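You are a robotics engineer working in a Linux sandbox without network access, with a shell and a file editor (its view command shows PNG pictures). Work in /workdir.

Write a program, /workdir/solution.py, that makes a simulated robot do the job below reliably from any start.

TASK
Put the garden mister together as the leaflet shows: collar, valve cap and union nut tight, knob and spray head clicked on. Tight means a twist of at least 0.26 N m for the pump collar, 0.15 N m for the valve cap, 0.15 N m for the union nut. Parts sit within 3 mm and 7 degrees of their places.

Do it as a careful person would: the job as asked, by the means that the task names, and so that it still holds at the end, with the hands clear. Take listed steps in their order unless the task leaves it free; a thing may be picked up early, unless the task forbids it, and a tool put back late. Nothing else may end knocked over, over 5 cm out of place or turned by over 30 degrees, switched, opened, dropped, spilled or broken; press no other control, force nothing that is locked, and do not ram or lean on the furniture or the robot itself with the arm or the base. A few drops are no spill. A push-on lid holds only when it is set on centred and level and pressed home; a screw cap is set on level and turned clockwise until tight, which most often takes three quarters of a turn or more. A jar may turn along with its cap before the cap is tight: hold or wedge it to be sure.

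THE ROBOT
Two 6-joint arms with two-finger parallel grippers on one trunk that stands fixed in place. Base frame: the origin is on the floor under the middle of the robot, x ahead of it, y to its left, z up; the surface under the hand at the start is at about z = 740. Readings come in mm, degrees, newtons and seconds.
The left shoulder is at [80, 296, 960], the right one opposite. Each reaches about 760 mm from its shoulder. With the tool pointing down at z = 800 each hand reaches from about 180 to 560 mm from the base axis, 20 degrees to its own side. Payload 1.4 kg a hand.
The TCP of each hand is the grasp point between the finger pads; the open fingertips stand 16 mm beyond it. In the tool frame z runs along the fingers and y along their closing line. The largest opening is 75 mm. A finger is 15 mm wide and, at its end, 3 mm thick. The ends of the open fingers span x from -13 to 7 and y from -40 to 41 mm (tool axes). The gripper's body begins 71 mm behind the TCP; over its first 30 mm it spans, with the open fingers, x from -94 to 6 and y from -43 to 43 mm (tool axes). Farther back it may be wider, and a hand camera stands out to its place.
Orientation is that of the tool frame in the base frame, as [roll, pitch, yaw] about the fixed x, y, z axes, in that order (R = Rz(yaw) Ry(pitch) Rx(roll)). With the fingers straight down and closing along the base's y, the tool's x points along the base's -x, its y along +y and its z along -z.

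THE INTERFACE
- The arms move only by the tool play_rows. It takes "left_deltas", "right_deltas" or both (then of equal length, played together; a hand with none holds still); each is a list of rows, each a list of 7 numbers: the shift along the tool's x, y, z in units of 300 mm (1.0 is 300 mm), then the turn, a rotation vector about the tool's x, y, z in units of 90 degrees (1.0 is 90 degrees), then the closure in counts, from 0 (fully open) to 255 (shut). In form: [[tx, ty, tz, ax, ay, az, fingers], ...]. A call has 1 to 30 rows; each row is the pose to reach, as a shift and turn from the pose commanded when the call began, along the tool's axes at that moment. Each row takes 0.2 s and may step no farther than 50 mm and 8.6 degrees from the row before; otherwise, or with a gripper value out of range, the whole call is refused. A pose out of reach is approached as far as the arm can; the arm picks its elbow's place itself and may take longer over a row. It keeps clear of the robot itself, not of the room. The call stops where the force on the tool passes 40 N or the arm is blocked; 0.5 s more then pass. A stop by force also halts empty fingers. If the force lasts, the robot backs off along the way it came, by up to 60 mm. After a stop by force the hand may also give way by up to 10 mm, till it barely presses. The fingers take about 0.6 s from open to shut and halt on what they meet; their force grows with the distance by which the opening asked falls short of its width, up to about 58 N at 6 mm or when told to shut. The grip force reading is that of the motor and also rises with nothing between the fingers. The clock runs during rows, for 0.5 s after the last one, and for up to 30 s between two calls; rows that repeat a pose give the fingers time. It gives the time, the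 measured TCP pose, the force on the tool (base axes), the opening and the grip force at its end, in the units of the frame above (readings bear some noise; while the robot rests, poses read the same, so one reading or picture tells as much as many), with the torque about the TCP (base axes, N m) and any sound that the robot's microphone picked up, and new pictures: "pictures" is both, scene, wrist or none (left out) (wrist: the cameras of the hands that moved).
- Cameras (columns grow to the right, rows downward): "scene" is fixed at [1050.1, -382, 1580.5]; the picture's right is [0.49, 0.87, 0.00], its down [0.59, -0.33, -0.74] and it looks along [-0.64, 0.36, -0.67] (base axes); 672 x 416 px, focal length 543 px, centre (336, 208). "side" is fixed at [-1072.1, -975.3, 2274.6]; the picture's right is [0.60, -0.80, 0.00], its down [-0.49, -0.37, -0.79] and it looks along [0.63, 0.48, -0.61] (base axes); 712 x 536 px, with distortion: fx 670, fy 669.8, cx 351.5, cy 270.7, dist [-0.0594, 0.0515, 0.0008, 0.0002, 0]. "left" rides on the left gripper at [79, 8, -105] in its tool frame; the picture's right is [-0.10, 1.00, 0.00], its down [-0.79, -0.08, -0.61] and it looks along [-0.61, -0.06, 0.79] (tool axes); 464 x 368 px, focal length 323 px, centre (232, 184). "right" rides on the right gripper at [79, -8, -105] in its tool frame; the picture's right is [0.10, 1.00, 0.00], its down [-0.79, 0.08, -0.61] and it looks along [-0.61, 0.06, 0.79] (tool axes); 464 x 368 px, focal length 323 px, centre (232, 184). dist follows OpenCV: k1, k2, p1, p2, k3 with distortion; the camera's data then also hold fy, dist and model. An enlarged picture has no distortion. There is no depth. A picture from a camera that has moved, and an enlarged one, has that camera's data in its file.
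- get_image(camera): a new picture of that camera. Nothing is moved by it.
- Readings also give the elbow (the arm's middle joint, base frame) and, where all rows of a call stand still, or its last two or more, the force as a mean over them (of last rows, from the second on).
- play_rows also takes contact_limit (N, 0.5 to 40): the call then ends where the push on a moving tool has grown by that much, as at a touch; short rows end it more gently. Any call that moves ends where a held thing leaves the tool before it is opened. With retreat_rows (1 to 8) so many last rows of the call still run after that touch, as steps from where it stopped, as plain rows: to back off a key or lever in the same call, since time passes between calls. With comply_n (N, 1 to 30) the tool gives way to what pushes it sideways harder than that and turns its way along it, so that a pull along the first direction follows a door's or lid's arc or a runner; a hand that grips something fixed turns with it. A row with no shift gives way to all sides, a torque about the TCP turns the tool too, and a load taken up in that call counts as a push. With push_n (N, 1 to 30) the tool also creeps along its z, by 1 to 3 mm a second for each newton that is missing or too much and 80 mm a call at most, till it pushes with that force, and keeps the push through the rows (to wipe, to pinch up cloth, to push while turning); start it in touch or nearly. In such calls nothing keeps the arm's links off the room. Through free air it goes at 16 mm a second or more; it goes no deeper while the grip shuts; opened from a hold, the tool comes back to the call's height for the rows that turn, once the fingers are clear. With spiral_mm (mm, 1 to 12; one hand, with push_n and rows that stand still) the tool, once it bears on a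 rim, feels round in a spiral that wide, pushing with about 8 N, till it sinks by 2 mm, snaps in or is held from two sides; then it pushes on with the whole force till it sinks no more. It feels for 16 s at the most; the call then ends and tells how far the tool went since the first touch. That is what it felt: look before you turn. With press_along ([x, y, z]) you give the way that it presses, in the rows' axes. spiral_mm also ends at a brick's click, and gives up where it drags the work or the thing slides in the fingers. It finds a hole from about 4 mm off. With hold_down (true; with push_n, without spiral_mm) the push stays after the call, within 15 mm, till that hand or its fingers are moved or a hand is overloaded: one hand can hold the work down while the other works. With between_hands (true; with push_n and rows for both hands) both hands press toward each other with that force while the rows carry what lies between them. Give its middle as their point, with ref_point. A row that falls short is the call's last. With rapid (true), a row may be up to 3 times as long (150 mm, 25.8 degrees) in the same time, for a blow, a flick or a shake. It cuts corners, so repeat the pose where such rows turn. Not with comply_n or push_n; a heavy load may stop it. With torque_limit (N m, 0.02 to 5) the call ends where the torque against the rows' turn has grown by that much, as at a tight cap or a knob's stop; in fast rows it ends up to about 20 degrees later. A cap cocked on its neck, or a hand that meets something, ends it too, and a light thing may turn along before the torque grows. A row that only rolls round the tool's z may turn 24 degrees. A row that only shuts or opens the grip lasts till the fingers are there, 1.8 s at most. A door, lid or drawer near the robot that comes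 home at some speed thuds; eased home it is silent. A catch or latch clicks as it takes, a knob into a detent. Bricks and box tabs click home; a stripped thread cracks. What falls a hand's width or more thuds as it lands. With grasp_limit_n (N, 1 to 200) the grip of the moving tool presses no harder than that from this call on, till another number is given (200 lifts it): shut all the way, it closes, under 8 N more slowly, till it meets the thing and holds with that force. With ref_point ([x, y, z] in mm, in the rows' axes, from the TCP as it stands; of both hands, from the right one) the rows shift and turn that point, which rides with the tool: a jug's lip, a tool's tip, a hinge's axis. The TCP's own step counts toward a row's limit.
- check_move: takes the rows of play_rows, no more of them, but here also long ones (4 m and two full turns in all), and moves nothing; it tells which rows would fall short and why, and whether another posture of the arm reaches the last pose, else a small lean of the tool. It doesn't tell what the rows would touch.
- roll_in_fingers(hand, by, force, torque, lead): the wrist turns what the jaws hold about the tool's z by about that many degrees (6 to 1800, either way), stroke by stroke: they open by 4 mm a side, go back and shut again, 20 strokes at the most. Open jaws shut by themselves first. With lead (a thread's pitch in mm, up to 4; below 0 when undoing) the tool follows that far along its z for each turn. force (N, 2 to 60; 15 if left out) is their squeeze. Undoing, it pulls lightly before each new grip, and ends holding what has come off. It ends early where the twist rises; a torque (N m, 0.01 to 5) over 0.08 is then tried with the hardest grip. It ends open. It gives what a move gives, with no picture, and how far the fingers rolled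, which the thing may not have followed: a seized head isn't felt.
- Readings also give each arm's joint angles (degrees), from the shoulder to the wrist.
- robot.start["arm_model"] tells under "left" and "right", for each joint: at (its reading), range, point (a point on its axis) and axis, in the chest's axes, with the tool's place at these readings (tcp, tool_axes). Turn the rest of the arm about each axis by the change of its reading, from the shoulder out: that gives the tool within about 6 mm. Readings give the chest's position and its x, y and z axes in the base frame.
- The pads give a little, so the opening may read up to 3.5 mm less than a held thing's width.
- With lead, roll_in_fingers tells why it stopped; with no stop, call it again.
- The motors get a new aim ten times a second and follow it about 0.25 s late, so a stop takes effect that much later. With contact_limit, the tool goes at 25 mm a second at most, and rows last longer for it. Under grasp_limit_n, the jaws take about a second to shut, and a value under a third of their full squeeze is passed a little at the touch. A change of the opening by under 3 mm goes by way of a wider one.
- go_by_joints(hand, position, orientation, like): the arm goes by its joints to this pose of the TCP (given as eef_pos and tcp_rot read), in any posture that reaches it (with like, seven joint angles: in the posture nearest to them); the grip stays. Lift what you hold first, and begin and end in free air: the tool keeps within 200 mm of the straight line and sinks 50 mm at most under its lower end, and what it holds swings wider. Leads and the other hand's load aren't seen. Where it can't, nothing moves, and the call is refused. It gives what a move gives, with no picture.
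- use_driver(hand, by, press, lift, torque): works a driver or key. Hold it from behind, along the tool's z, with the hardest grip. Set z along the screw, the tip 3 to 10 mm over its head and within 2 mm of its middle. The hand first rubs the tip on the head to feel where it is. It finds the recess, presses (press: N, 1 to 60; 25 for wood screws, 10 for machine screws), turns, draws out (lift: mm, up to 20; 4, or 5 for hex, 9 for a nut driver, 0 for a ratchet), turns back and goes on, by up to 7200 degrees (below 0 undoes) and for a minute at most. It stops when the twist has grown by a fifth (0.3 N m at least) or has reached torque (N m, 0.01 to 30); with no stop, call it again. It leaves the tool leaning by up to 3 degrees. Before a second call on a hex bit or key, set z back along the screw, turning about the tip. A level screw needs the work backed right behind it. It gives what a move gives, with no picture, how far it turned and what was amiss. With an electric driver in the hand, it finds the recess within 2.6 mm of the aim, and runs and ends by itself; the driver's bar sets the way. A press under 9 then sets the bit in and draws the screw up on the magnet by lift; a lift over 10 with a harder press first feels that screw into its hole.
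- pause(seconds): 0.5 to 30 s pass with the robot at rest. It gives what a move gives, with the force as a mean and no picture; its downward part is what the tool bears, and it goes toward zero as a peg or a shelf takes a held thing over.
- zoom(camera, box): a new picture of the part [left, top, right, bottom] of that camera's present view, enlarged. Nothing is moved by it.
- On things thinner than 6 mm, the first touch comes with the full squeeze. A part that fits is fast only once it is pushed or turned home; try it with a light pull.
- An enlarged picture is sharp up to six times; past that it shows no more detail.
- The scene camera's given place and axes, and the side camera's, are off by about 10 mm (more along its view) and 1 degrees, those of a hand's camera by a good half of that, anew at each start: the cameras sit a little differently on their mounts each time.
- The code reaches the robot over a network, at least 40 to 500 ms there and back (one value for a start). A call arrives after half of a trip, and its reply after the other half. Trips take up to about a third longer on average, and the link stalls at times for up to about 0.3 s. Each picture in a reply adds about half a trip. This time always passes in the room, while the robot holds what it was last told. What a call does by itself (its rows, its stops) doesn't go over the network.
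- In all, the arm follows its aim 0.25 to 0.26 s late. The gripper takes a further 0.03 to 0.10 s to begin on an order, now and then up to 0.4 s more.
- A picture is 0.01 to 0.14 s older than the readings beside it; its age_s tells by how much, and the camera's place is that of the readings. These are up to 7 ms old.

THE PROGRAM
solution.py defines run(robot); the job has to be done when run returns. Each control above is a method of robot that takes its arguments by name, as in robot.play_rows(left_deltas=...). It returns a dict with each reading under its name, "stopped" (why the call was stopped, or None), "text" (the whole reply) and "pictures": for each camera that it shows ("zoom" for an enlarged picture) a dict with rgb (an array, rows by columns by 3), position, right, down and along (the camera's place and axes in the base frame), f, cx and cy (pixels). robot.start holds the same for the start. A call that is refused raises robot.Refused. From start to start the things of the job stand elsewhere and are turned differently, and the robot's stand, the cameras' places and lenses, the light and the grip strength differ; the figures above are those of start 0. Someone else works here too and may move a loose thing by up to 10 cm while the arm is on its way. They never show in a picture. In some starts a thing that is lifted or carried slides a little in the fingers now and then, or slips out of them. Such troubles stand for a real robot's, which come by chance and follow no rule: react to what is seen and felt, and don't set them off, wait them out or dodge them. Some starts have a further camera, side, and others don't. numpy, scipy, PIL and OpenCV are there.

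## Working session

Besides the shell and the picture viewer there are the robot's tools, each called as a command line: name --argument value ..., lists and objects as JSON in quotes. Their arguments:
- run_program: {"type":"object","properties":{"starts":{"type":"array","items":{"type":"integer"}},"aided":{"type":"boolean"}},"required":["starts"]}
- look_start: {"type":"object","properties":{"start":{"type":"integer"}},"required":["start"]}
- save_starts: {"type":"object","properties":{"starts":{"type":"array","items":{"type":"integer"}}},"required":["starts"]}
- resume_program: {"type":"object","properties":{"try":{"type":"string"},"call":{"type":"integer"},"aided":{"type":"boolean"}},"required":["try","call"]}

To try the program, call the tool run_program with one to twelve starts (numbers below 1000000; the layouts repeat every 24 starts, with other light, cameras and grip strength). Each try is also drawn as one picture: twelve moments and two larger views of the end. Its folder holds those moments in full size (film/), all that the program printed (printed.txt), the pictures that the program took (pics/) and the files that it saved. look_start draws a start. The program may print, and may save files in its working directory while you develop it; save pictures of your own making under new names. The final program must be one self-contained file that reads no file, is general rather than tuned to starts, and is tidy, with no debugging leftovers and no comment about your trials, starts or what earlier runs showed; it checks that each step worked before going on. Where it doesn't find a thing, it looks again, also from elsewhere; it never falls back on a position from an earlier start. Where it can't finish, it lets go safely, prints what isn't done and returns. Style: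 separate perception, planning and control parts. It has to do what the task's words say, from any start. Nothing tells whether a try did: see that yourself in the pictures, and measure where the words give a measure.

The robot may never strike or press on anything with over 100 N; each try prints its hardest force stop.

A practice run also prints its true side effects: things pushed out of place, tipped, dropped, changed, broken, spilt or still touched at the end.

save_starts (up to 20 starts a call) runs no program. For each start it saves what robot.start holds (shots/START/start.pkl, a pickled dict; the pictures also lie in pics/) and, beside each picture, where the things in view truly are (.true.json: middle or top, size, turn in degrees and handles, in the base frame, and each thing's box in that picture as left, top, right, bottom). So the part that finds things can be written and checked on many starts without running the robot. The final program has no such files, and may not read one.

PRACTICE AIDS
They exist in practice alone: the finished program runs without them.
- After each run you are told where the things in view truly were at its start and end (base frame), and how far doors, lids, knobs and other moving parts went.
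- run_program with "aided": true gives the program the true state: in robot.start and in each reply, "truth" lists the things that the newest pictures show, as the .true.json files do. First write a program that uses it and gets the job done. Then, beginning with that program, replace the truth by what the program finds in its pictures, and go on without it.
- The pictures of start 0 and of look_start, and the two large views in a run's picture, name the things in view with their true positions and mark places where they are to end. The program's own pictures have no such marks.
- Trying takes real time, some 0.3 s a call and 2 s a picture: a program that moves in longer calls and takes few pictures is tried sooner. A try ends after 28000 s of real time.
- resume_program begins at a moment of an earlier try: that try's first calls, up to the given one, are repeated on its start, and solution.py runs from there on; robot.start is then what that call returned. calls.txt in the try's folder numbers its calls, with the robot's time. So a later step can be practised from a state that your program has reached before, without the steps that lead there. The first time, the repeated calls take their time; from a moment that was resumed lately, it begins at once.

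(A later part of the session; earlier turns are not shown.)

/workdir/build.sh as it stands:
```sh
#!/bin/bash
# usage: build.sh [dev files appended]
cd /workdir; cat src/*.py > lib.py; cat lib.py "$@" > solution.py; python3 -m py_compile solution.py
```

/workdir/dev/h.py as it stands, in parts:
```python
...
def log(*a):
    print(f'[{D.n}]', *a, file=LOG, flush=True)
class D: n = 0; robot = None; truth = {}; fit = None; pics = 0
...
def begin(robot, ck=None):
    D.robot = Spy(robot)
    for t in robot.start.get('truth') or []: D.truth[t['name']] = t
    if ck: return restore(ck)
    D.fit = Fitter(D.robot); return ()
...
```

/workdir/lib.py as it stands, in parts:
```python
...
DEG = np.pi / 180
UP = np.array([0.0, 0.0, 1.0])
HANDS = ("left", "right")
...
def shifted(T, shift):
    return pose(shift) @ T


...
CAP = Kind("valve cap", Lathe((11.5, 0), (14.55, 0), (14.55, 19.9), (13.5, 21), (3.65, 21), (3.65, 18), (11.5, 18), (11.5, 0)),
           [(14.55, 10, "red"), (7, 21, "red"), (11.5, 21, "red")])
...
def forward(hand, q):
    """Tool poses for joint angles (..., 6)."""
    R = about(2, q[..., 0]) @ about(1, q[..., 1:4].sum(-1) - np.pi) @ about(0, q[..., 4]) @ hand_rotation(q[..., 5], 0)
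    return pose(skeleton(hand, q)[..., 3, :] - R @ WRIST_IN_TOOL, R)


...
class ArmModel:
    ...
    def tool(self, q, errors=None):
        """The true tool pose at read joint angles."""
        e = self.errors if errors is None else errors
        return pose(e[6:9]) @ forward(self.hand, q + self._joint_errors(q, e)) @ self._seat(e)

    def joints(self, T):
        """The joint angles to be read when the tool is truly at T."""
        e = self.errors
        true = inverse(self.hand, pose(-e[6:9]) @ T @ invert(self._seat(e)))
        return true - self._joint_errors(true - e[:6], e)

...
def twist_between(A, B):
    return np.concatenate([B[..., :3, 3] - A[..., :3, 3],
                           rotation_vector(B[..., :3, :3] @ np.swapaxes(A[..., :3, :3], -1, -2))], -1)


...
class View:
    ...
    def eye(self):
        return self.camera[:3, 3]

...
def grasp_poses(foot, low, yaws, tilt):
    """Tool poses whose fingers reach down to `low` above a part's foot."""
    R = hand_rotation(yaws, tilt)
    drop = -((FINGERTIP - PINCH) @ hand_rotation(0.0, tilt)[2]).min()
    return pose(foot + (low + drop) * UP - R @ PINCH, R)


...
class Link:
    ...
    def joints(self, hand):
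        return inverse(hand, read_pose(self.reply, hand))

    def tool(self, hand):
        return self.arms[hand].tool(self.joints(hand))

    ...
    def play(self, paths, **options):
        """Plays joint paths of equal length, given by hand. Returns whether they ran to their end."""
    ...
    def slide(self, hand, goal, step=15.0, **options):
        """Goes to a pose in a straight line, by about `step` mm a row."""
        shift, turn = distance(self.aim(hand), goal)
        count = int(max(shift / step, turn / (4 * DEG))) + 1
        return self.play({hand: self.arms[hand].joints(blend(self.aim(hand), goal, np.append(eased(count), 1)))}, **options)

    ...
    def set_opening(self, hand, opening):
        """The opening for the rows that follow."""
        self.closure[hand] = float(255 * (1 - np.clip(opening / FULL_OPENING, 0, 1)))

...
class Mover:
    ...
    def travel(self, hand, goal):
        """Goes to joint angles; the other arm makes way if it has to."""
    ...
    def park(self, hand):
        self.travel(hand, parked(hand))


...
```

```bash
cd /workdir && cat runs/019_start2/log.txt | cut -c1-140
```

```text
[130] stroke 85.0 -44.99999999999984 40.0
[132]   feel -45 [ 3.6 -2.2  6.   0. ] F [-1.3 -1.6  1.6] M [0.02, -0.02, 0.02] w 27.7 g 23.6
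[134] truth ([871.0, 892.0], -47.0) ([518.0, -31.0, 811.0], -84.0) 126.5
[140]   feel -45 [-3.4 -2.8  0.7  0.8] F [-1.8 -2.4 -2.3] M [-0.07, 0.08, 0.06] w 28.6 g 22.5
[142] truth ([870.0, 891.0], -176.0) ([528.0, -32.0, 811.0], -94.0) 125.8
[148]   feel -45 [ 0.5 -3.4  3.2  0.6] F [-2.2 -2.2 -0.3] M [-0.18, 0.04, 0.04] w 28.4 g 23.0
[150] truth ([869.0, 891.0], 56.0) ([530.0, -32.0, 811.0], -94.0) 125.1
[156]   feel -45 [-1.  -3.   2.4  0.3] F [-2.3 -2.2  0.1] M [-0.03, 0.17, 0.02] w 27.7 g 24.2
[158] truth ([869.0, 890.0], -74.0) ([534.0, -32.0, 811.0], -97.0) 124.4
[164]   feel -45 [-0.5 -3.1  3.1  0.7] F [-0.2 -1.3 -0.1] M [-0.23, 0.16, 0.04] w 28.1 g 22.1
[166] truth ([868.0, 889.0], 159.0) ([535.0, -32.0, 811.0], -97.0) 123.6
[172]   feel -45 [-1.8 -3.7  2.3  0.7] F [ 0.  -1.5 -0.7] M [-0.2, 0.13, 0.0] w 28.6 g 23.3
[174] truth ([867.0, 888.0], 31.0) ([538.0, -33.0, 811.0], -99.0) 122.9
[180]   feel -45 [-1.9 -0.5  1.5  0.3] F [-1.  -2.6  0.1] M [0.06, 0.05, 0.01] w 28.2 g 21.8
[182] truth ([866.0, 888.0], -99.0) ([541.0, -30.0, 811.0], -103.0) 122.2
[188]   feel -45 [-1.5 -3.   2.6  0.5] F [-1.3 -2.6 -0.6] M [-0.03, 0.04, 0.01] w 27.8 g 23.0
[190] truth ([866.0, 887.0], 135.0) ([547.0, -35.0, 811.0], -105.0) 121.5
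[195]   feel -15 [0.1 2.8 3.2 1.3] F [-1.4 -1.1  0.2] M [-0.12, 0.05, 0.14] w 28.2 g 22.2
[196]   feel -45 [2.3 1.2 3.5 0.6] F [ 0.  -1.6  1. ] M [-0.1, 0.17, 0.01] w 28.1 g 21.9
[198] truth ([866.0, 887.0], 9.0) ([618.0, -141.0, 811.0], 166.0) 120.8
[202]   feel 35 [3.6 4.2 4.4 1.5] F [2.6 1.7 0.2] M [0.01, 0.03, 0.17] w 27.4 g 21.8
[203]   !! stopped in row 8 (right hand): the held thing left the tool; the commanded pose is now the measured one right joints allow a turn
[203]   feel -15 [0. 0. 0. 0.] F [ 2.1  1.4 -0.1] M [-0.03, 0.01, -0.02] w 8.3 g 0.1
[205] truth ([866.0, 887.0], -26.0) ([606.0, -185.0, 811.0], 131.0) 120.2
[209]   feel 75 [-0.5  0.1  0.5  0.3] F [ 2.4  0.3 -0.2] M [-0.03, -0.02, 0.04] w 0.0 g 10.7
[210]   feel 65 [-0.1 -0.1  0.4  0.3] F [3.3 0.5 0.1] M [0.01, 0.03, 0.08] w 0.0 g 10.4
[211]   feel 55 [-0.2  0.1  0.9  0.5] F [1.9 0.  0.4] M [0.03, 0.05, -0.01] w 0.0 g 10.4
[212]   feel 45 [-0.2 -0.1 -0.4  0.5] F [ 1.1  0.4 -0.6] M [0.0, 0.03, 0.02] w 0.0 g 10.0
[213]   feel 35 [-0.2 -0.6 -1.2  0.5] F [ 0.  -0.7 -0.5] M [-0.01, 0.01, 0.01] w 0.0 g 9.8
[214]   feel 25 [ 0.6 -1.4 -0.1  0.5] F [ 1.4  0.4 -0.1] M [0.03, 0.03, 0.01] w 0.0 g 9.9
[215]   feel 15 [1.1 0.  2.2 0.5] F [-1.7 -0.8 -0.4] M [0.03, 0.0, 0.03] w 0.0 g 11.0
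[216]   feel 5 [1.2 0.2 3.8 0.6] F [-0.4 -1.3  1.1] M [0.03, 0.01, 0.06] w 0.0 g 10.2
[217]   feel -5 [1.5 0.  3.  0.4] F [-1.2 -1.6  0.5] M [0.02, -0.02, 0.04] w 0.0 g 10.2
[218]   feel -15 [2.  0.2 2.  0.4] F [-1.8 -0.9 -0.1] M [0.01, 0.01, -0.01] w 0.0 g 10.5
[219]   feel -25 [ 0.9 -0.9  2.8  0.5] F [-1.5 -0.8 -0.2] M [0.02, -0.04, -0.01] w 0.0 g 10.2
[220]   feel -35 [ 0.8 -0.8  2.8  0.6] F [-1.1 -1.3 -0.1] M [0.03, 0.03, 0.06] w 0.0 g 10.3
[221]   feel -45 [ 1.8 -0.4  1.8  0.4] F [-3.3 -0.5  0. ] M [-0.02, 0.0, -0.01] w 0.0 g 9.9
[223] truth ([866.0, 887.0], -33.0) ([608.0, -178.0, 811.0], 124.0) 119.5
[227]   feel 75 [ 0.4 -1.1  0.5  0.5] F [ 2.3 -0.4 -0.9] M [-0.01, 0.04, 0.02] w 0.0 g 32.7
[228]   feel 65 [ 0.1 -0.9  0.   0.4] F [ 0.2 -0.6 -0.3] M [-0.03, 0.01, -0.02] w 0.0 g 33.0
[229]   feel 55 [-0.4 -0.8 -0.1  0.7] F [ 2.1 -0.2 -0.6] M [-0.01, 0.02, -0.01] w 0.0 g 33.5
[230]   feel 45 [ 0.1 -0.6 -1.1  0.4] F [ 0.9  0.6 -0.2] M [0.01, 0.01, 0.03] w 0.0 g 32.5
[231]   feel 35 [-0.4 -0.3 -0.9  0.4] F [1.  0.  0.5] M [0.0, -0.03, 0.04] w 0.0 g 32.3
[232]   feel 25 [ 0.1 -1.7  0.   0.5] F [ 2.5  1.1 -0.3] M [0.04, 0.02, 0.06] w 0.0 g 32.6
[233]   feel 15 [-0.1 -1.   0.4  0.6] F [ 0.2 -0.4 -0.3] M [-0.01, 0.02, 0.01] w 0.0 g 33.6
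[234]   feel 5 [1.8 0.3 3.4 0.4] F [-0.3 -0.1  0.5] M [0.03, -0.03, 0.01] w 0.0 g 32.8
[235]   feel -5 [ 1.4 -0.4  2.5  0.2] F [-1.4 -1.5  1. ] M [0.0, 0.0, 0.01] w 0.0 g 32.7
[236]   feel -15 [ 2.2 -0.3  2.6  0.5] F [-1.7 -1.1 -0.2] M [0.03, 0.0, 0.04] w 0.0 g 32.2
[237]   feel -25 [1.9 0.2 2.1 0.7] F [-1.3 -1.1  0.2] M [0.03, 0.0, 0.0] w 0.0 g 32.4
[238]   feel -35 [ 1.9 -0.1  2.4  0.4] F [-1.8 -1.2  0.5] M [-0.01, -0.03, 0.0] w 0.0 g 32.7
[239]   feel -45 [1.4 0.1 2.1 0.3] F [ 0.3  0.  -0.5] M [0.0, -0.03, 0.03] w 0.0 g 33.0
[241] truth ([866.0, 887.0], -34.0) ([608.0, -177.0, 811.0], 124.0) 118.8
[245]   feel 75 [ 0.3 -0.2  0.3  0.3] F [ 2.4  0.  -0.5] M [0.04, 0.0, 0.01] w 0.0 g 33.8
[246]   feel 65 [ 0.2 -1.1 -0.5  0.7] F [ 1.9 -0.2  0.3] M [-0.01, 0.02, -0.02] w 0.0 g 33.4
[247]   feel 55 [-0.4 -1.2 -0.5  0.6] F [1.4 0.8 0.1] M [0.01, -0.01, 0.03] w 0.0 g 34.2
[248]   feel 45 [ 0.1 -0.6 -0.7  0.4] F [ 3.   0.4 -0.8] M [0.02, 0.03, 0.0] w 0.0 g 34.3
[249]   feel 35 [ 0.4 -0.3  0.3  0.4] F [ 1.4  0.7 -1.4] M [0.03, -0.01, 0.01] w 0.0 g 34.0
[250]   feel 25 [ 0.2 -1.2 -0.6  0.2] F [ 2.2  0.2 -0.4] M [-0.05, -0.05, 0.01] w 0.0 g 34.0
[251]   feel 15 [ 1.2 -1.2  0.5  0.4] F [-1.   0.  -0.2] M [0.02, 0.0, 0.03] w 0.0 g 33.3
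[252]   feel 5 [1.7 0.4 2.4 0.5] F [-1.5 -1.9  0.7] M [0.01, 0.0, 0.03] w 0.0 g 34.1
[253]   feel -5 [ 1.6 -0.2  2.9  0.7] F [-0.7 -1.4 -0.2] M [0.02, -0.02, 0.0] w 0.0 g 33.6
[254]   feel -15 [ 2.1 -0.2  3.   0.6] F [-2.1 -0.4 -0.5] M [0.01, -0.01, 0.02] w 0.0 g 33.7
[255]   feel -25 [ 1.7 -0.3  2.1  0.4] F [-0.9 -0.6  0.8] M [0.01, -0.03, 0.0] w 0.0 g 34.0
[256]   feel -35 [1.8 0.1 1.7 0.3] F [-1.9 -1.6 -0.1] M [0.02, -0.03, -0.01] w 0.0 g 34.3
[257]   feel -45 [ 1.6 -0.2  2.5  0.6] F [-1.1 -2.   0. ] M [0.01, -0.01, 0.0] w 0.0 g 33.9
[259] truth ([866.0, 887.0], -34.0) ([608.0, -177.0, 811.0], 124.0) 118.0
[263]   feel 75 [ 0.8 -0.4  0.3  0.2] F [ 1.9  0.1 -0.3] M [0.0, 0.01, 0.01] w 0.0 g 29.7
[264]   feel 65 [ 0.4 -0.2  0.2  0.4] F [ 1.5  0.3 -0.3] M [0.02, 0.03, 0.0] w 0.0 g 29.4
[265]   feel 55 [ 0.8  0.1 -0.4  0.3] F [ 1.3  0.7 -0.3] M [0.01, 0.01, 0.0] w 0.0 g 29.1
[266]   feel 45 [ 0.7 -0.4  0.4  0.3] F [-0.4 -1.6  0.4] M [0.04, -0.02, 0.05] w 0.0 g 29.5
[267]   feel 35 [ 1.  -1.2 -0.9  0.5] F [ 1.6  1.  -0.8] M [-0.01, 0.02, 0.03] w 0.0 g 29.4
[268]   feel 25 [ 0.8 -1.3 -1.   0.1] F [ 1.2  0.9 -0.9] M [0.02, 0.0, 0.01] w 0.0 g 29.5
[269]   feel 15 [ 0.5 -1.4 -0.5  0.7] F [-0.2  0.2  0.2] M [0.0, 0.03, 0.04] w 0.0 g 29.8
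[270]   feel 5 [2.1 0.  2.9 0.4] F [-1.7 -0.9  0. ] M [-0.01, -0.02, 0.01] w 0.0 g 29.6
[271]   feel -5 [ 2.4 -0.3  2.7  0.3] F [-1.3 -0.9  0.1] M [0.05, 0.01, 0.0] w 0.0 g 29.6
[272]   feel -15 [ 1.6 -0.2  3.   0.5] F [-1.6 -1.7  0.1] M [0.01, 0.04, -0.03] w 0.0 g 29.9
[273]   feel -25 [2.2 0.2 2.6 0.3] F [-2.  -1.4  0.1] M [0.05, 0.04, -0.02] w 0.0 g 29.7
[274]   feel -35 [ 2.1 -0.9  2.8  0.5] F [-1.9 -1.1 -0.1] M [0.04, -0.02, 0.01] w 0.0 g 29.6
[275]   feel -45 [ 1.7 -0.9  2.9  0.3] F [-1.5 -2.2  0.1] M [0.05, -0.03, 0.03] w 0.0 g 29.3
[277] truth ([866.0, 887.0], -34.0) ([608.0, -177.0, 811.0], 124.0) 117.3
[281]   feel 75 [ 0.6 -0.2  0.4  0.2] F [ 2.5 -0.4  0.1] M [0.01, 0.0, 0.0] w 0.0 g 29.6
[282]   feel 65 [ 0.  -1.2  0.6  0.6] F [ 2.6 -0.2  0.1] M [0.04, 0.03, 0.01] w 0.0 g 29.5
[283]   feel 55 [ 0.5 -0.7 -0.   0.5] F [ 2.3  0.9 -0.7] M [0.01, 0.0, 0.05] w 0.0 g 29.9
[284]   feel 45 [ 0.6 -0.9 -0.2  0.7] F [ 1.5  0.8 -1.1] M [-0.01, -0.02, -0.01] w 0.0 g 29.5
[285]   feel 35 [-0.2 -0.6 -1.   0.5] F [1.1 1.2 0.1] M [-0.05, 0.04, 0.03] w 0.0 g 29.6
[286]   feel 25 [ 0.6 -1.2 -0.5  0.2] F [ 0.9  0.2 -0.3] M [0.0, 0.04, -0.02] w 0.0 g 29.5
[287]   feel 15 [-0.  -0.8 -1.   0.4] F [ 0.2  0.5 -0.3] M [0.0, -0.01, 0.03] w 0.0 g 29.4
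[288]   feel 5 [ 2.4 -0.4  2.5  0.4] F [-0.3 -0.3  0.2] M [0.01, -0.03, 0.02] w 0.0 g 29.4
[289]   feel -5 [2.1 0.1 2.5 0.2] F [-1.   0.4  0. ] M [0.01, -0.02, 0.02] w 0.0 g 29.6
[290]   feel -15 [ 2.1 -0.3  3.1  0.5] F [-0.5  0.2 -0.1] M [0.01, -0.01, 0.01] w 0.0 g 29.8
[291]   feel -25 [ 1.9 -0.4  2.3  0.4] F [-1.3 -1.  -0.1] M [0.03, 0.0, 0.03] w 0.0 g 30.1
[292]   feel -35 [ 2.  -0.4  1.9  0.4] F [-0.6 -1.   0.3] M [-0.02, -0.01, -0.03] w 0.0 g 29.4
[293]   feel -45 [ 1.4 -0.9  2.5  0.3] F [-1.9 -2.7 -0.5] M [-0.01, 0.01, -0.01] w 0.0 g 29.5
[295] truth ([866.0, 887.0], -34.0) ([608.0, -177.0, 811.0], 124.0) 116.6
[299]   feel 75 [ 0.6 -0.8  0.5  0.2] F [ 1.5  1.4 -0.1] M [0.0, 0.01, 0.02] w 0.0 g 19.9
[300]   feel 65 [ 0.6 -0.3 -0.1  0.4] F [1.9 0.  0.9] M [-0.01, -0.01, -0.01] w 0.0 g 20.1
[301]   feel 55 [ 0.8 -1.3 -0.5  0.5] F [-0.5  0.4 -0.5] M [0.0, -0.07, 0.04] w 0.0 g 19.7
[302]   feel 45 [ 0.8 -0.9 -0.4  0.3] F [ 1.2  0.2 -1.1] M [0.01, -0.01, 0.02] w 0.0 g 19.8
[303]   feel 35 [ 0.5 -1.3 -0.1  0.2] F [2.4 0.  0.1] M [-0.04, 0.03, -0.02] w 0.0 g 20.5
[304]   feel 25 [ 0.2 -1.1 -0.4  0.5] F [ 2.   1.1 -0.4] M [0.01, 0.02, -0.01] w 0.0 g 19.6
[305]   feel 15 [ 0.2 -0.6 -0.1  0.4] F [ 0.2 -1.4  0.6] M [-0.02, 0.01, 0.01] w 0.0 g 19.9
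[306]   feel 5 [ 1.6 -0.1  2.6  0.2] F [-1.5 -0.5  0. ] M [0.03, 0.0, 0.06] w 0.0 g 19.7
[307]   feel -5 [ 1.4 -0.7  2.4  0.5] F [-1.1 -0.5 -0.5] M [0.03, -0.03, 0.02] w 0.0 g 20.3
[308]   feel -15 [ 1.5 -0.2  2.3  0.2] F [-1.5 -0.6  0.1] M [0.02, 0.01, 0.0] w 0.0 g 20.6
[309]   feel -25 [ 1.6 -0.1  1.7  0.1] F [-2.4 -0.9 -0.6] M [0.0, 0.02, 0.02] w 0.0 g 19.9
[310]   feel -35 [2.  0.3 2.1 0.3] F [-1.7 -0.7 -0.2] M [0.02, -0.05, -0.02] w 0.0 g 19.7
[311]   feel -45 [ 1.4 -0.2  2.   0.1] F [-1.6 -0.7 -0.4] M [0.03, 0.03, 0.03] w 0.0 g 19.3
[313] truth ([866.0, 887.0], -34.0) ([609.0, -177.0, 811.0], 124.0) 115.9
[317]   feel 75 [-0.3  0.2  0.3  0.2] F [ 1.3  0.3 -0.2] M [0.0, 0.01, 0.02] w 0.0 g 19.6
[318]   feel 65 [0.3 0.6 0.2 0.5] F [ 1.6  0.1 -0.5] M [-0.01, 0.01, 0.03] w 0.0 g 20.0
[319]   feel 55 [ 0.3 -0.3  0.1  0.3] F [1.6 0.3 0.3] M [-0.03, 0.01, -0.01] w 0.0 g 20.1
[320]   feel 45 [ 0.6 -0.7  0.3  0.7] F [ 2.5 -0.2 -1.2] M [0.0, 0.03, 0.01] w 0.0 g 19.5
[321]   feel 35 [ 1.5 -0.6 -0.   0.3] F [1.3 0.9 0.3] M [-0.01, 0.0, 0.01] w 0.0 g 20.1
[322]   feel 25 [ 0.9 -1.4 -0.1  0.3] F [ 0.5  0.1 -0.6] M [0.0, 0.01, -0.01] w 0.0 g 19.7
[323]   feel 15 [ 0.9 -1.4  0.2  0.2] F [ 0.6  0.2 -0.8] M [-0.02, -0.01, 0.02] w 0.0 g 20.0
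[324]   feel 5 [ 1.2 -0.6  3.   0.5] F [-1.4 -0.7 -0.6] M [0.0, 0.03, -0.01] w 0.0 g 19.6
[325]   feel -5 [ 1.3 -0.4  2.8  0.3] F [ 0.3 -0.3  0.3] M [0.0, 0.02, 0.01] w 0.0 g 20.2
[326]   feel -15 [ 1.8 -0.8  2.5  0.5] F [-1.8 -1.3 -0.4] M [0.03, 0.0, 0.03] w 0.0 g 20.1
[327]   feel -25 [ 1.7 -0.4  2.4  0.5] F [-1.6 -0.4 -1. ] M [0.01, 0.0, 0.01] w 0.0 g 19.7
[328]   feel -35 [ 1.5 -0.7  2.7  0.5] F [-1.6 -1.6  0.2] M [0.02, 0.05, 0.0] w 0.0 g 19.6
[329]   feel -45 [ 1.6 -0.6  2.9  0.4] F [-1.8 -1.4  0. ] M [0.03, 0.02, 0.03] w 0.0 g 19.9
[331] truth ([866.0, 887.0], -34.0) ([609.0, -177.0, 811.0], 124.0) 115.1
[335]   feel 75 [ 1.1 -1.3  0.7  0.2] F [-0.3 -0.5 -0.4] M [0.02, -0.01, -0.01] w 0.0 g 34.0
[336]   feel 65 [ 0.7 -1.4  1.2  0.3] F [ 2.1  0.4 -0.5] M [-0.03, 0.02, 0.05] w 0.0 g 33.7
[337]   feel 55 [ 0.2 -1.2  0.4  0.2] F [ 2.7 -0.1  0.2] M [-0.01, 0.03, 0.0] w 0.0 g 33.5
[338]   feel 45 [ 0.6 -1.1  0.4  0.5] F [ 1.8 -0.1  0.4] M [0.0, 0.01, 0.03] w 0.0 g 33.8
[339]   feel 35 [ 1.7 -1.1  0.2  0.3] F [2.7 0.  0.1] M [-0.02, 0.01, -0.01] w 0.0 g 33.7
[340]   feel 25 [ 1.5 -1.1  0.5  0.5] F [ 0.2  0.  -0.2] M [0.01, 0.02, 0.01] w 0.0 g 34.1
[341]   feel 15 [ 1.5 -0.9  1.   0.3] F [ 1.1  0.2 -0.1] M [0.01, 0.01, 0.01] w 0.0 g 33.6
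[342]   feel 5 [ 1.6 -0.6  2.7  0.6] F [-1.2 -1.6  0.3] M [0.03, 0.0, 0.02] w 0.0 g 33.1
[343]   feel -5 [ 1.8 -0.6  3.   0.3] F [-0.4 -0.5  0.7] M [0.02, -0.01, 0.02] w 0.0 g 33.7
[344]   feel -15 [ 1.6 -0.2  2.3  0.4] F [-1.6 -0.3  0.1] M [-0.01, -0.02, 0.0] w 0.0 g 33.5
[345]   feel -25 [ 2.  -0.   2.7  0.5] F [-0.9 -1.9  0.1] M [0.02, -0.01, 0.02] w 0.0 g 33.4
[346]   feel -35 [ 1.6 -0.7  3.   0.2] F [-1.6 -1.5  0.1] M [0.06, 0.01, 0.03] w 0.0 g 33.1
[347]   feel -45 [ 1.3 -0.7  2.   0.2] F [-2.5 -1.1  0. ] M [0.0, 0.04, 0.0] w 0.0 g 33.6
[349] truth ([866.0, 887.0], -34.0) ([609.0, -177.0, 811.0], 123.0) 114.4
[353]   feel 75 [ 0.1 -0.8  0.3  0.4] F [-0.7  0.2 -0.1] M [-0.04, -0.01, 0.0] w 0.0 g 34.3
[354]   feel 65 [ 0.7 -0.5  0.5  0.4] F [ 0.6 -1.   0.3] M [0.0, 0.01, 0.04] w 0.0 g 34.1
[355]   feel 55 [ 1.3 -0.6  0.7  0.4] F [ 2.4 -0.1  0. ] M [-0.03, 0.04, 0.04] w 0.0 g 33.6
[356]   feel 45 [ 1.4 -1.2  1.   0.3] F [1.8 0.9 0.6] M [0.02, 0.04, -0.02] w 0.0 g 34.2
[357]   feel 35 [ 1.3 -0.9  0.9  0.3] F [0.8 0.9 1. ] M [0.0, 0.02, 0.06] w 0.0 g 33.9
[358]   feel 25 [ 2.  -1.   1.   0.6] F [ 2.  -0.6  0.9] M [0.01, 0.06, 0.03] w 0.0 g 33.8
[359]   feel 15 [ 2.4 -0.7  1.4  0.3] F [-1.8 -0.4 -0.6] M [-0.04, -0.01, 0.02] w 0.0 g 33.8
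[360]   feel 5 [ 2.2 -0.3  2.5  0.2] F [-1.7 -1.   0.2] M [0.02, -0.01, 0.0] w 0.0 g 33.9
[361]   feel -5 [ 2.5 -1.7  2.9  0.1] F [-1.6 -0.4  0. ] M [-0.02, -0.06, 0.0] w 0.0 g 33.9
[362]   feel -15 [2.4 0.3 2.5 0.2] F [-0.9 -0.8 -0.4] M [-0.01, -0.02, 0.01] w 0.0 g 33.9
[363]   feel -25 [ 2.3 -0.8  2.2  0.4] F [-1.3 -1.3 -0.1] M [-0.03, -0.01, 0.01] w 0.0 g 34.3
[364]   feel -35 [ 2.1 -0.5  3.2  0.3] F [-1.2 -1.2  0.3] M [0.0, 0.0, -0.02] w 0.0 g 33.8
[365]   feel -45 [ 2.2 -1.   2.4  0.2] F [-1.  -0.9 -0.3] M [0.02, 0.01, 0.01] w 0.0 g 33.9
[367] truth ([866.0, 887.0], -35.0) ([611.0, -177.0, 811.0], 123.0) 113.7
[371]   feel 75 [ 1.8 -0.8  0.9  0.3] F [ 2.7 -1.1  0.7] M [-0.01, 0.03, -0.01] w 0.0 g 33.7
[372]   feel 65 [ 1.1 -0.6  1.6  0.3] F [ 2.1  0.6 -0.8] M [0.02, -0.06, -0.01] w 0.0 g 33.7
[373]   feel 55 [ 1.7 -0.3  1.3  0.5] F [-0.8 -0.3  0.5] M [-0.03, 0.0, 0.02] w 0.0 g 32.8
[374]   feel 45 [ 2.1 -0.6  1.9  0.5] F [ 1.4  0.1 -1.7] M [-0.01, 0.01, 0.04] w 0.0 g 33.7
[375]   feel 35 [ 2.6 -1.2  1.5  0.5] F [0.8 0.6 1.1] M [0.0, 0.02, 0.03] w 0.0 g 33.7
[376]   feel 25 [ 2.7 -1.1  1.6  0.4] F [ 1.3 -0.7  0.5] M [-0.02, -0.01, 0.01] w 0.0 g 33.4
[377]   feel 15 [ 2.1 -0.7  1.8  0.3] F [0.8 0.9 1.7] M [0.0, 0.06, 0.03] w 0.0 g 33.7
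[378]   feel 5 [ 2.4 -0.1  2.6  0.2] F [-2.1 -1.  -0.1] M [0.03, 0.0, 0.01] w 0.0 g 33.2
[379]   feel -5 [ 2.2 -0.8  3.   0.4] F [-1.6 -1.3  0.7] M [0.02, -0.01, 0.07] w 0.0 g 33.4
[380]   feel -15 [ 1.6 -1.1  1.6  0.2] F [-0.5 -1.  -0.3] M [0.03, 0.02, -0.01] w 0.0 g 33.5
[381]   feel -25 [ 2.4 -0.9  2.4  0.4] F [-1.6 -1.7 -0.1] M [-0.03, 0.01, 0.04] w 0.0 g 33.1
[382]   feel -35 [ 1.7 -0.2  2.7  0.5] F [-2.2 -1.   0. ] M [0.03, -0.01, 0.02] w 0.0 g 33.3
[383]   feel -45 [ 2.2 -0.2  3.   0.2] F [-1.2 -1.8 -0.7] M [-0.04, 0.02, 0.02] w 0.0 g 33.3
[385] truth ([866.0, 887.0], -35.0) ([611.0, -177.0, 811.0], 123.0) 113.0
[389]   feel 75 [ 1.4 -0.6  1.8  0.3] F [2.3 0.1 1.3] M [0.02, 0.03, 0.02] w 0.0 g 33.6
[390]   feel 65 [ 2.  -0.7  1.8  0.3] F [2.  0.4 0.7] M [0.05, -0.02, 0.05] w 0.0 g 33.5
[391]   feel 55 [ 2.4 -0.5  2.2  0.3] F [2.7 0.7 0.3] M [0.01, 0.01, 0.04] w 0.0 g 33.6
[392]   feel 45 [ 3.3 -0.4  2.1  0.3] F [1.4 0.2 1. ] M [0.01, 0.02, 0.03] w 0.0 g 33.5
[393]   feel 35 [ 2.9 -0.9  2.3  0.2] F [1.7 0.  1.9] M [-0.02, 0.03, 0.01] w 0.0 g 33.8
[394]   feel 25 [ 3.1 -0.8  2.4  0.3] F [0.7 0.9 1.3] M [-0.01, 0.0, 0.03] w 0.0 g 33.8
[395]   feel 15 [ 1.8 -1.1  1.8  0.1] F [ 1.   1.  -0.1] M [-0.02, -0.01, 0.0] w 0.0 g 33.6
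[396]   feel 5 [1.8 0.  3.2 0.4] F [-1.  -0.1 -0.6] M [0.01, 0.02, 0.01] w 0.0 g 33.4
[397]   feel -5 [ 1.9 -1.1  3.4  0.2] F [-2.6 -1.4  0. ] M [0.03, 0.0, 0.03] w 0.0 g 33.5
[398]   feel -15 [ 2.3 -0.9  3.6  0.2] F [-1.2 -1.4 -0.3] M [0.0, -0.02, 0.01] w 0.0 g 33.7
[399]   feel -25 [ 2.  -1.   3.   0.2] F [-1.9 -2.5  0.6] M [-0.03, -0.01, 0.0] w 0.0 g 33.4
[400]   feel -35 [ 1.4 -0.4  2.6  0.4] F [-2.1 -1.4  0.1] M [-0.01, -0.01, 0.02] w 0.0 g 33.8
[401]   feel -45 [ 1.3 -0.2  2.7  0.1] F [-1.9 -2.1 -0.6] M [0.01, 0.01, 0.02] w 0.0 g 33.5
[403] truth ([866.0, 887.0], -36.0) ([612.0, -176.0, 811.0], 122.0) 112.2
[407]   feel 75 [2.2 0.6 2.3 0.5] F [1.9 0.7 1.7] M [0.0, 0.02, 0.03] w 0.0 g 29.5
[408]   feel 65 [3.  1.  2.5 0.4] F [ 0.6  0.4 -0.3] M [0.01, -0.01, 0.02] w 0.0 g 28.7
[409]   feel 55 [3.8 0.3 2.4 0.3] F [ 2.4 -0.3  1.7] M [-0.01, 0.0, 0.05] w 0.0 g 29.2
[410]   feel 45 [4.2 0.7 2.8 0.6] F [ 1.8 -0.2  0.5] M [0.01, -0.01, 0.05] w 0.0 g 29.4
[411]   feel 35 [3.8 0.2 2.7 0.5] F [1.9 0.1 0.4] M [-0.01, 0.01, -0.02] w 0.0 g 29.0
[412]   feel 25 [ 4.  -2.   2.2  0.2] F [-0.3  0.   0.8] M [-0.04, 0.0, 0.0] w 0.0 g 29.1
[413]   feel 15 [ 2.5 -1.1  1.5  0.4] F [2.1 0.3 0.4] M [-0.03, 0.07, 0.06] w 0.0 g 28.9
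[414]   feel 5 [ 2.6 -0.6  2.7  0.2] F [-1.1 -0.7 -0.5] M [-0.02, -0.01, -0.01] w 0.0 g 28.7
[415]   feel -5 [ 3.  -0.5  3.4  0.5] F [-1.1 -1.3 -0.3] M [0.03, -0.02, 0.0] w 0.0 g 29.4
[416]   feel -15 [ 3.2 -0.4  2.6  0.3] F [-1.4 -1.  -0.2] M [-0.02, -0.02, 0.02] w 0.0 g 29.5
[417]   feel -25 [3.  0.1 2.8 0.5] F [ 0.  -0.2  0.1] M [0.01, -0.02, 0.0] w 0.0 g 29.6
[418]   feel -35 [ 2.2 -0.2  2.6  0.1] F [-2.6 -2.5  0.7] M [0.01, -0.02, 0.01] w 0.0 g 28.6
[419]   feel -45 [ 2.1 -0.4  2.8  0.3] F [-2.3 -2.   0.2] M [0.01, 0.01, -0.01] w 0.0 g 29.8
[421] truth ([866.0, 887.0], -36.0) ([614.0, -175.0, 811.0], 122.0) 111.5
[425]   feel 75 [ 1.4 -1.   0.2  0.1] F [ 1.9  0.2 -0.5] M [0.01, 0.0, 0.0] w 0.0 g 33.0
[426]   feel 65 [ 0.9 -1.5  0.2  0.3] F [2.3 0.2 0.9] M [0.0, 0.0, 0.02] w 0.0 g 32.3
[427]   feel 55 [ 0.4 -0.7  0.1  0.1] F [ 1.8  0.8 -1.4] M [0.0, 0.0, -0.01] w 0.0 g 32.8
[428]   feel 45 [ 1.5 -0.9  0.7  0.4] F [ 1.7 -0.6 -0.3] M [0.03, 0.03, 0.0] w 0.0 g 33.1
[429]   feel 35 [ 1.2 -1.9 -0.1  0.2] F [ 2.7  0.6 -1.6] M [0.0, 0.0, 0.0] w 0.0 g 32.6
[430]   feel 25 [ 0.7 -1.8  0.1  0.3] F [ 1.5  1.4 -1. ] M [0.0, 0.03, 0.06] w 0.0 g 33.5
[431]   feel 15 [ 2.8 -0.7  2.1  0.4] F [-1.5 -0.7 -1.1] M [0.03, 0.01, 0.02] w 0.0 g 32.7
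[432]   feel 5 [ 2.6 -0.5  3.1  0.4] F [-2.  -0.2  0.1] M [0.03, -0.04, 0.02] w 0.0 g 33.0
[433]   feel -5 [ 2.6 -1.   3.1  0.1] F [-1.3 -0.4  0.1] M [0.04, -0.02, 0.02] w 0.0 g 32.8
[434]   feel -15 [ 2.4 -0.5  2.8  0.3] F [ 0.7 -0.3 -0.1] M [0.02, -0.02, 0.02] w 0.0 g 32.4
[435]   feel -25 [ 2.1 -1.5  2.4  0.4] F [-0.9 -1.1 -0.9] M [0.04, -0.01, -0.01] w 0.0 g 32.2
[436]   feel -35 [ 2.2 -0.6  2.   0.2] F [-1.4 -2.1  0. ] M [0.04, 0.0, 0.03] w 0.0 g 32.8
[437]   feel -45 [ 1.1 -0.6  2.5  0.2] F [-2.3 -2.7 -0.8] M [0.02, -0.03, 0.02] w 0.0 g 32.5
[439] truth ([866.0, 887.0], -41.0) ([619.0, -173.0, 811.0], 116.0) 110.8
[443]   feel 75 [ 1.3 -0.7  0.8  0.3] F [ 1.5 -0.8  0. ] M [0.05, -0.01, 0.01] w 0.0 g 27.7
[444]   feel 65 [ 0.7 -0.8  0.2  0.3] F [ 2.9 -0.1 -0.8] M [0.0, -0.01, 0.04] w 0.0 g 27.7
[445]   feel 55 [ 2.1 -1.  -0.5  0.2] F [ 2.3  0.3 -0.1] M [-0.01, -0.02, 0.02] w 0.0 g 28.2
[446]   feel 45 [ 0.8 -0.7 -0.1 -0. ] F [ 2.  -1.  -0.3] M [0.0, 0.01, 0.08] w 0.0 g 27.9
[447]   feel 35 [ 1.6 -1.  -0.5  0.3] F [ 1.7  0.  -0.2] M [0.0, 0.0, 0.0] w 0.0 g 27.8
[448]   feel 25 [ 2.2 -1.9  0.5  0.2] F [-2.  -0.7  0.4] M [0.02, 0.0, -0.02] w 0.0 g 28.1
[449]   feel 15 [ 1.5 -2.1 -0.1  0.2] F [ 1.1 -0.5  0.1] M [-0.01, 0.01, 0.01] w 0.0 g 28.2
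[450]   feel 5 [ 2.7 -1.2  3.1  0.5] F [0.  0.  0.1] M [0.0, 0.02, 0.01] w 0.0 g 27.9
[451]   feel -5 [ 2.9 -1.7  2.8  0.3] F [-2.  -1.7  1. ] M [0.05, 0.0, -0.01] w 0.0 g 27.3
[452]   feel -15 [ 3.  -0.8  3.4  0.6] F [1.1 0.4 0.9] M [0.03, 0.0, 0.04] w 0.0 g 27.5
[453]   feel -25 [ 2.6 -0.6  2.   0.2] F [-1.  -1.3  0. ] M [0.01, 0.02, 0.01] w 0.0 g 27.7
[454]   feel -35 [ 3.  -0.3  2.7  0. ] F [ 0.2  0.3 -0.5] M [-0.04, -0.02, 0.0] w 0.0 g 27.8
[455]   feel -45 [ 1.8 -0.7  2.2  0.2] F [-1.6 -1.4 -0.4] M [-0.01, 0.0, 0.03] w 0.0 g 28.0
[457] truth ([866.0, 887.0], -44.0) ([621.0, -171.0, 811.0], 114.0) 110.1
[461]   feel 75 [ 1.1 -1.8  1.1  0. ] F [ 3.8  0.7 -0.8] M [0.02, -0.02, 0.01] w 0.0 g 34.6
[462]   feel 65 [ 1.7 -1.9 -0.2  0.1] F [ 1.2 -0.4 -0.3] M [0.0, 0.01, 0.02] w 0.0 g 35.2
[463]   feel 55 [ 1.6 -1.2 -0.6  0. ] F [ 2.   0.  -0.1] M [0.03, 0.0, 0.03] w 0.0 g 35.0
[464]   feel 45 [ 0.9 -1.5  0.6 -0.1] F [ 1.5  0.9 -0.5] M [0.0, 0.01, -0.01] w 0.0 g 35.3
[465]   feel 35 [ 1.1 -1.8  0.6  0.4] F [ 1.4  1.  -0.3] M [0.0, 0.03, 0.01] w 0.0 g 35.4
[466]   feel 25 [ 2.5 -1.3  0.4 -0. ] F [-0.5 -0.5 -0.7] M [-0.03, 0.0, -0.01] w 0.0 g 35.5
[467]   feel 15 [ 1.7 -2.3  0.1  0.3] F [ 2.   0.3 -0.5] M [-0.02, -0.03, 0.0] w 0.0 g 35.5
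[468]   feel 5 [ 2.6 -0.9  3.1  0.3] F [-0.9 -0.4 -0.4] M [-0.01, 0.0, -0.01] w 0.0 g 35.2
[469]   feel -5 [ 3.5 -0.7  2.4  0.2] F [-1.3 -0.9  0.1] M [0.03, 0.01, 0.05] w 0.0 g 34.9
[470]   feel -15 [ 2.4 -1.   2.5  0.2] F [-1.6 -0.4  0.8] M [0.02, 0.01, 0.0] w 0.0 g 35.5
[471]   feel -25 [ 2.7 -0.9  1.7  0.3] F [-1.4 -1.9  0.5] M [-0.01, -0.01, 0.02] w 0.0 g 35.1
[472]   feel -35 [ 2.2 -0.8  2.9  0.4] F [-1.7 -0.9  0.8] M [0.02, -0.01, 0.02] w 0.0 g 35.4
[473]   feel -45 [ 1.9 -1.   2.   0.1] F [-1.9 -2.   1. ] M [0.03, -0.01, 0.01] w 0.0 g 35.6
[475] truth ([866.0, 887.0], -45.0) ([621.0, -170.0, 811.0], 113.0) 109.4
[479]   feel 75 [ 1.6 -1.   0.4  0.2] F [-0.3  0.2 -0.2] M [0.01, 0.03, 0.0] w 0.0 g 33.3
[480]   feel 65 [ 1.6 -1.5  0.5 -0.1] F [ 1.3 -0.4 -0.9] M [-0.02, 0.04, 0.01] w 0.0 g 33.6
[481]   feel 55 [ 2.6 -0.9  1.   0.2] F [-0.7 -0.8 -1.3] M [-0.02, 0.02, 0.01] w 0.0 g 33.5
[482]   feel 45 [ 1.7 -0.9 -0.5  0.2] F [ 3.1  0.2 -0.1] M [-0.01, 0.0, 0.03] w 0.0 g 33.0
[483]   feel 35 [ 0.9 -1.8  0.3  0.4] F [ 2.2  0.3 -0.1] M [0.03, 0.0, 0.07] w 0.0 g 33.3
[484]   feel 25 [ 2.  -1.5  0.1  0.2] F [ 0.2  0.  -0.7] M [-0.03, -0.01, 0.02] w 0.0 g 33.2
[485]   feel 15 [ 1.9 -1.7 -0.3  0.4] F [ 0.  -0.6 -0.6] M [0.03, 0.02, -0.02] w 0.0 g 33.2
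[486]   feel 5 [ 3.4 -0.8  3.3  0.3] F [-1.1 -1.1 -0.7] M [0.01, 0.03, 0.0] w 0.0 g 32.2
[487]   feel -5 [ 3.4 -1.2  3.3  0.1] F [-1.7 -0.6  0.2] M [-0.01, 0.0, 0.01] w 0.0 g 33.3
[488]   feel -15 [ 3.6 -1.2  2.9  0.3] F [-2.6 -0.1  0.3] M [0.0, -0.03, 0.02] w 0.0 g 33.6
[489]   feel -25 [ 3.5 -1.1  2.6  0.1] F [-1.6 -1.7 -1.2] M [0.02, -0.03, 0.02] w 0.0 g 33.3
[490]   feel -35 [ 3.6 -0.8  2.6 -0.1] F [-1.6 -0.7 -0.3] M [0.0, -0.01, 0.01] w 0.0 g 33.0
[491]   feel -45 [ 3.5 -1.   2.3  0. ] F [-2.  -1.4 -0.4] M [0.03, 0.01, 0.01] w 0.0 g 33.2
[493] truth ([866.0, 887.0], -46.0) ([622.0, -169.0, 811.0], 112.0) 108.6
```

```bash
cd /workdir
cat > dev/x4.py <<'EOF'
def jac(h,q):
    T=forward(h,q); return np.array([twist_between(T,forward(h,q+1e-5*e))/1e-5 for e in np.eye(6)]).T
@guarded
def run(robot):
    begin(robot,'/workdir/runs/013_start2/ck_survey.pkl'); f=D.fit; link,scene=f.link,f.scene; link.reply=robot.start
    link.aims={x:link.joints(x) for x in HANDS}; data=[]
    for h,p,yaw,tilt in (('right',[400,-330,744],0,40),('left',[520,100,740],-60,30)):
        T=grasp_poses(np.array(p,float),0,yaw*DEG,tilt*DEG); link.set_opening(h,3)
        f.mover.travel(h,scene.arms[h].joints(shifted(T,40*UP))); link.slide(h,shifted(T,3*UP)); 
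        q0=scene.arms[h].joints(T); J=jac(h,q0); J[:3]/=1000
        for w in ([0,0,-4,0,0,0],[0,0,-8,0,0,0],[0,0,-14,0,0,0],[4,0,-14,0,0,0],[-4,0,-14,0,0,0],[0,4,-14,0,0,0],[0,-4,-14,0,0,0],[0,0,-14,0,0,.3],[0,0,-14,0,0,-.3],[0,0,-20,0,0,0],[0,0,-8,0,0,0],[0,0,0,0,0,0]):
            q=q0+J.T@np.array(w)/[80,80,80,40,10,10]
            ok=link.play({h:np.concatenate([np.linspace(link.aims[h],q,6)[1:],[q,q,q]])})
            r=link.reply; W=np.r_[r[h+'_force'],r[h+'_wrist_torque']]; qq=link.joints(h); Jq=jac(h,qq); Jq[:3]/=1000
            data.append((h,link.aims[h]-qq,-Jq.T@W)); log(w,W[:3],W[3:].round(2).tolist(),twist_between(T,link.tool(h))*[1,1,1,57,57,57])
        link.slide(h,shifted(T,40*UP)); f.mover.park(h)
    for h in HANDS:
        dq=np.array([d[1] for d in data if d[0]==h]); tq=np.array([d[2] for d in data if d[0]==h])
        log(h,[(round(np.polyfit(dq[:,i],tq[:,i],1)[0],1),round(np.corrcoef(dq[:,i],tq[:,i])[0,1],2)) for i in range(6)])
    pickle.dump(data,open('k.pkl','wb'))
EOF
./build.sh dev/h.py dev/x4.py
```

```text
(no output)
```

resume_program --try "013_start2" --call 46 --aided true

```text
start 2: the program ran to its end; ended at 158 s after 32 calls; force stops 9, the hardest at 52 N; side effects: none; picture: runs/020_start2/film.png
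truly, at the start (base frame, mm): garden mister tank middle [518.0, -31.0, 811.0], turned -85.0 degrees; neck seal middle [551.0, 233.0, 748.0], turned 152.0 degrees; pump barrel middle [433.0, 473.0, 790.0], turned -135.0 degrees; pump plunger middle [391.0, 303.0, 811.0], turned 125.0 degrees; guide bush middle [336.0, -40.0, 752.0], turned -175.0 degrees; valve pin middle [358.0, -111.0, 759.0], turned -105.0 degrees; valve spring middle [385.0, -36.0, 750.0], turned 85.0 degrees; dip tube middle [585.0, -270.0, 802.0], turned -90.0 degrees; riser pipe middle [472.0, -188.0, 777.0], turned 29.0 degrees; pump collar middle [353.0, 61.0, 755.0], turned 77.0 degrees; pump knob middle [306.0, 327.0, 755.0], turned 17.0 degrees; valve cap middle [679.0, -488.0, 751.0], turned 5.0 degrees; union nut middle [482.0, -420.0, 757.0], turned 58.0 degrees; spray head middle [537.0, -416.0, 759.0], turned -157.0 degrees; parts tray middle [485.0, -340.0, 757.0], turned -90.0 degrees; parts tray middle [485.0, 290.0, 746.0], turned -90.0 degrees
truly, at the end (base frame, mm): garden mister tank middle [522.0, -48.0, 811.0], turned -90.0 degrees; neck seal middle [551.0, 233.0, 748.0], turned 152.0 degrees; pump barrel middle [433.0, 473.0, 790.0], turned -135.0 degrees; pump plunger middle [391.0, 303.0, 811.0], turned 125.0 degrees; guide bush middle [336.0, -40.0, 752.0], turned -175.0 degrees; valve pin middle [358.0, -111.0, 759.0], turned -105.0 degrees; valve spring middle [385.0, -36.0, 750.0], turned 85.0 degrees; dip tube middle [596.0, -278.0, 802.0], turned -89.0 degrees; riser pipe middle [472.0, -188.0, 777.0], turned 29.0 degrees; pump collar middle [353.0, 61.0, 755.0], turned 77.0 degrees; pump knob middle [306.0, 327.0, 755.0], turned 17.0 degrees; valve cap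 middle [679.0, -488.0, 751.0], turned 5.0 degrees; union nut middle [496.0, -430.0, 757.0], turned 59.0 degrees; spray head middle [551.0, -426.0, 759.0], turned -156.0 degrees; parts tray middle [497.0, -350.0, 757.0], turned -89.0 degrees; parts tray middle [485.0, 290.0, 746.0], turned -90.0 degrees
```

```bash
cd /workdir && cat runs/020_start2/log.txt | sed 's/np.float64//g' | cut -c1-150 | head -40
```

```text
[49] [0, 0, -4, 0, 0, 0] [-3.8  0.3 10.6] [-0.03, 0.02, -0.03] [ 5.1  1.1  1.3  0.2 -1.5  0.3]
[50] [0, 0, -8, 0, 0, 0] [-7.   0.3 19.5] [-0.02, -0.02, 0.03] [ 6.1  0.8  0.3  0.2 -2.3  0.4]
[51] [0, 0, -14, 0, 0, 0] [-9.3  0.  26.9] [0.0, -0.07, 0.02] [ 4.7  2.6 -4.6 -0.1 -2.7  0.5]
[52] [4, 0, -14, 0, 0, 0] [-5.3  0.2 18.5] [0.04, -0.08, -0.05] [11.7  1.6 -0.2  0.1 -3.2  0.5]
[53] [-4, 0, -14, 0, 0, 0] [ 0.  -0.6 20.3] [0.04, -0.2, -0.02] [ 4.8  1.6 -4.  -0.  -4.1  0.3]
[54] [0, 4, -14, 0, 0, 0] [ 0.2 -0.8 14.2] [-0.1, -0.15, 0.03] [ 8.6 15.5 -1.6  2.7 -3.9  3. ]
[55] [0, -4, -14, 0, 0, 0] [-0.4  4.6 18.2] [0.08, -0.11, 0.09] [ 9.3  0.5 -1.7  0.9 -3.9  0.1]
[56] [0, 0, -14, 0, 0, 0.3] [-2.1 -1.7 18. ] [0.03, -0.09, -0.01] [ 9.6  4.5 -1.6 -0.2 -3.9  2. ]
[57] [0, 0, -14, 0, 0, -0.3] [-0.7  0.8 15.6] [0.0, -0.14, 0.05] [ 9.6  1.9 -1.5  0.7 -4.1 -0.4]
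[58] [0, 0, -20, 0, 0, 0] [-1.3  0.4 19.3] [0.02, -0.2, 0.02] [ 6.1  3.  -5.9  0.5 -4.   0.4]
[59] [0, 0, -8, 0, 0, 0] [2.3 0.1 6. ] [0.0, -0.07, 0.01] [ 9.9  2.8  0.6  0.2 -3.4  0.6]
[60] [0, 0, 0, 0, 0, 0] [ 0.2 -0.3  0.6] [0.02, -0.04, 0.0] [ 7.2  1.7  2.6  0.3 -1.8  0.5]
[65] [0, 0, -4, 0, 0, 0] [-5.7  4.7 21.3] [0.01, -0.11, -0.02] [-3.  -1.  -0.8 -0.6  0.4 -0.3]
[66] [0, 0, -8, 0, 0, 0] [-5.7  6.5 31.3] [-0.01, -0.14, -0.05] [-7.   0.6 -7.8 -0.5  1.1 -0.1]
[67]   !! stopped in row 4 (left hand): the force on the tool passed its limit at 50 N (the readings are from after the stop); the commanded pose is n
[67] [0, 0, -14, 0, 0, 0] [-4.1  4.  17.1] [0.05, -0.07, 0.03] [-2.8 -0.9  0.1 -1.6  0.3 -0.1]
[68]   !! stopped in row 5 (left hand): the force on the tool passed its limit at 46 N (the readings are from after the stop); the commanded pose is n
[68] [4, 0, -14, 0, 0, 0] [-2.8  2.8 14.8] [0.05, -0.05, -0.01] [-2.3 -0.5  0.2 -2.   0.9  0.1]
[69]   !! stopped in row 4 (left hand): the force on the tool passed its limit at 51 N (the readings are from after the stop); the commanded pose is n
[69] [-4, 0, -14, 0, 0, 0] [-3.8  3.6 17.3] [0.04, -0.1, 0.0] [-2.5 -0.9  0.1 -1.8  0.8  0.1]
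[70]   !! stopped in row 4 (left hand): the force on the tool passed its limit at 50 N (the readings are from after the stop); the commanded pose is n
[70] [0, 4, -14, 0, 0, 0] [-3.7  3.6 14.7] [0.01, -0.11, 0.0] [-2.1 -0.2  0.1 -2.7  1.   0.6]
[71]   !! stopped in row 5 (left hand): the force on the tool passed its limit at 49 N (the readings are from after the stop); the commanded pose is n
[71] [0, -4, -14, 0, 0, 0] [-2.6  3.3 16.1] [0.02, -0.08, 0.05] [-2.5 -1.2  0.4 -2.2  1.   0.6]
[72]   !! stopped in row 4 (left hand): the force on the tool passed its limit at 51 N (the readings are from after the stop); the commanded pose is n
[72] [0, 0, -14, 0, 0, 0.3] [-3.5  5.2 18.2] [0.02, -0.04, 0.01] [-2.5 -0.9  0.2 -2.6  1.   0.9]
[73]   !! stopped in row 4 (left hand): the force on the tool passed its limit at 51 N (the readings are from after the stop); the commanded pose is n
[73] [0, 0, -14, 0, 0, -0.3] [-3.4  4.2 15.1] [0.05, -0.04, -0.01] [-2.4 -1.1  0.4 -2.5  0.8  0.9]
[74]   !! stopped in row 4 (left hand): the force on the tool passed its limit at 52 N (the readings are from after the stop); the commanded pose is n
[74] [0, 0, -20, 0, 0, 0] [-4.2  3.4 16.1] [-0.02, -0.04, 0.01] [-2.3 -0.9  0.3 -2.8  1.   1.1]
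[75]   !! stopped in row 6 (left hand): the force on the tool passed its limit at 45 N (the readings are from after the stop); the commanded pose is n
[75] [0, 0, -8, 0, 0, 0] [-2.7  4.  17.3] [0.03, -0.05, -0.02] [-2.4 -1.3  0.3 -2.   1.   1.2]
[76] [0, 0, 0, 0, 0, 0] [-5.4  4.5 16.1] [-0.31, -0.12, -0.03] [-2.  -1.1  0.4 -0.6  0.6  0.5]
[78] left [((341.0), (0.53)), ((127.7), (0.92)), ((222.5), (0.43)), ((-2.4), (-0.11)), ((3.1), (0.34)), ((3.6), (0.43))]
[78] right [((77.1), (0.39)), ((295.2), (0.84)), ((266.1), (0.8)), ((12.7), (0.98)), ((11.5), (0.98)), ((7.8), (0.84))]
```

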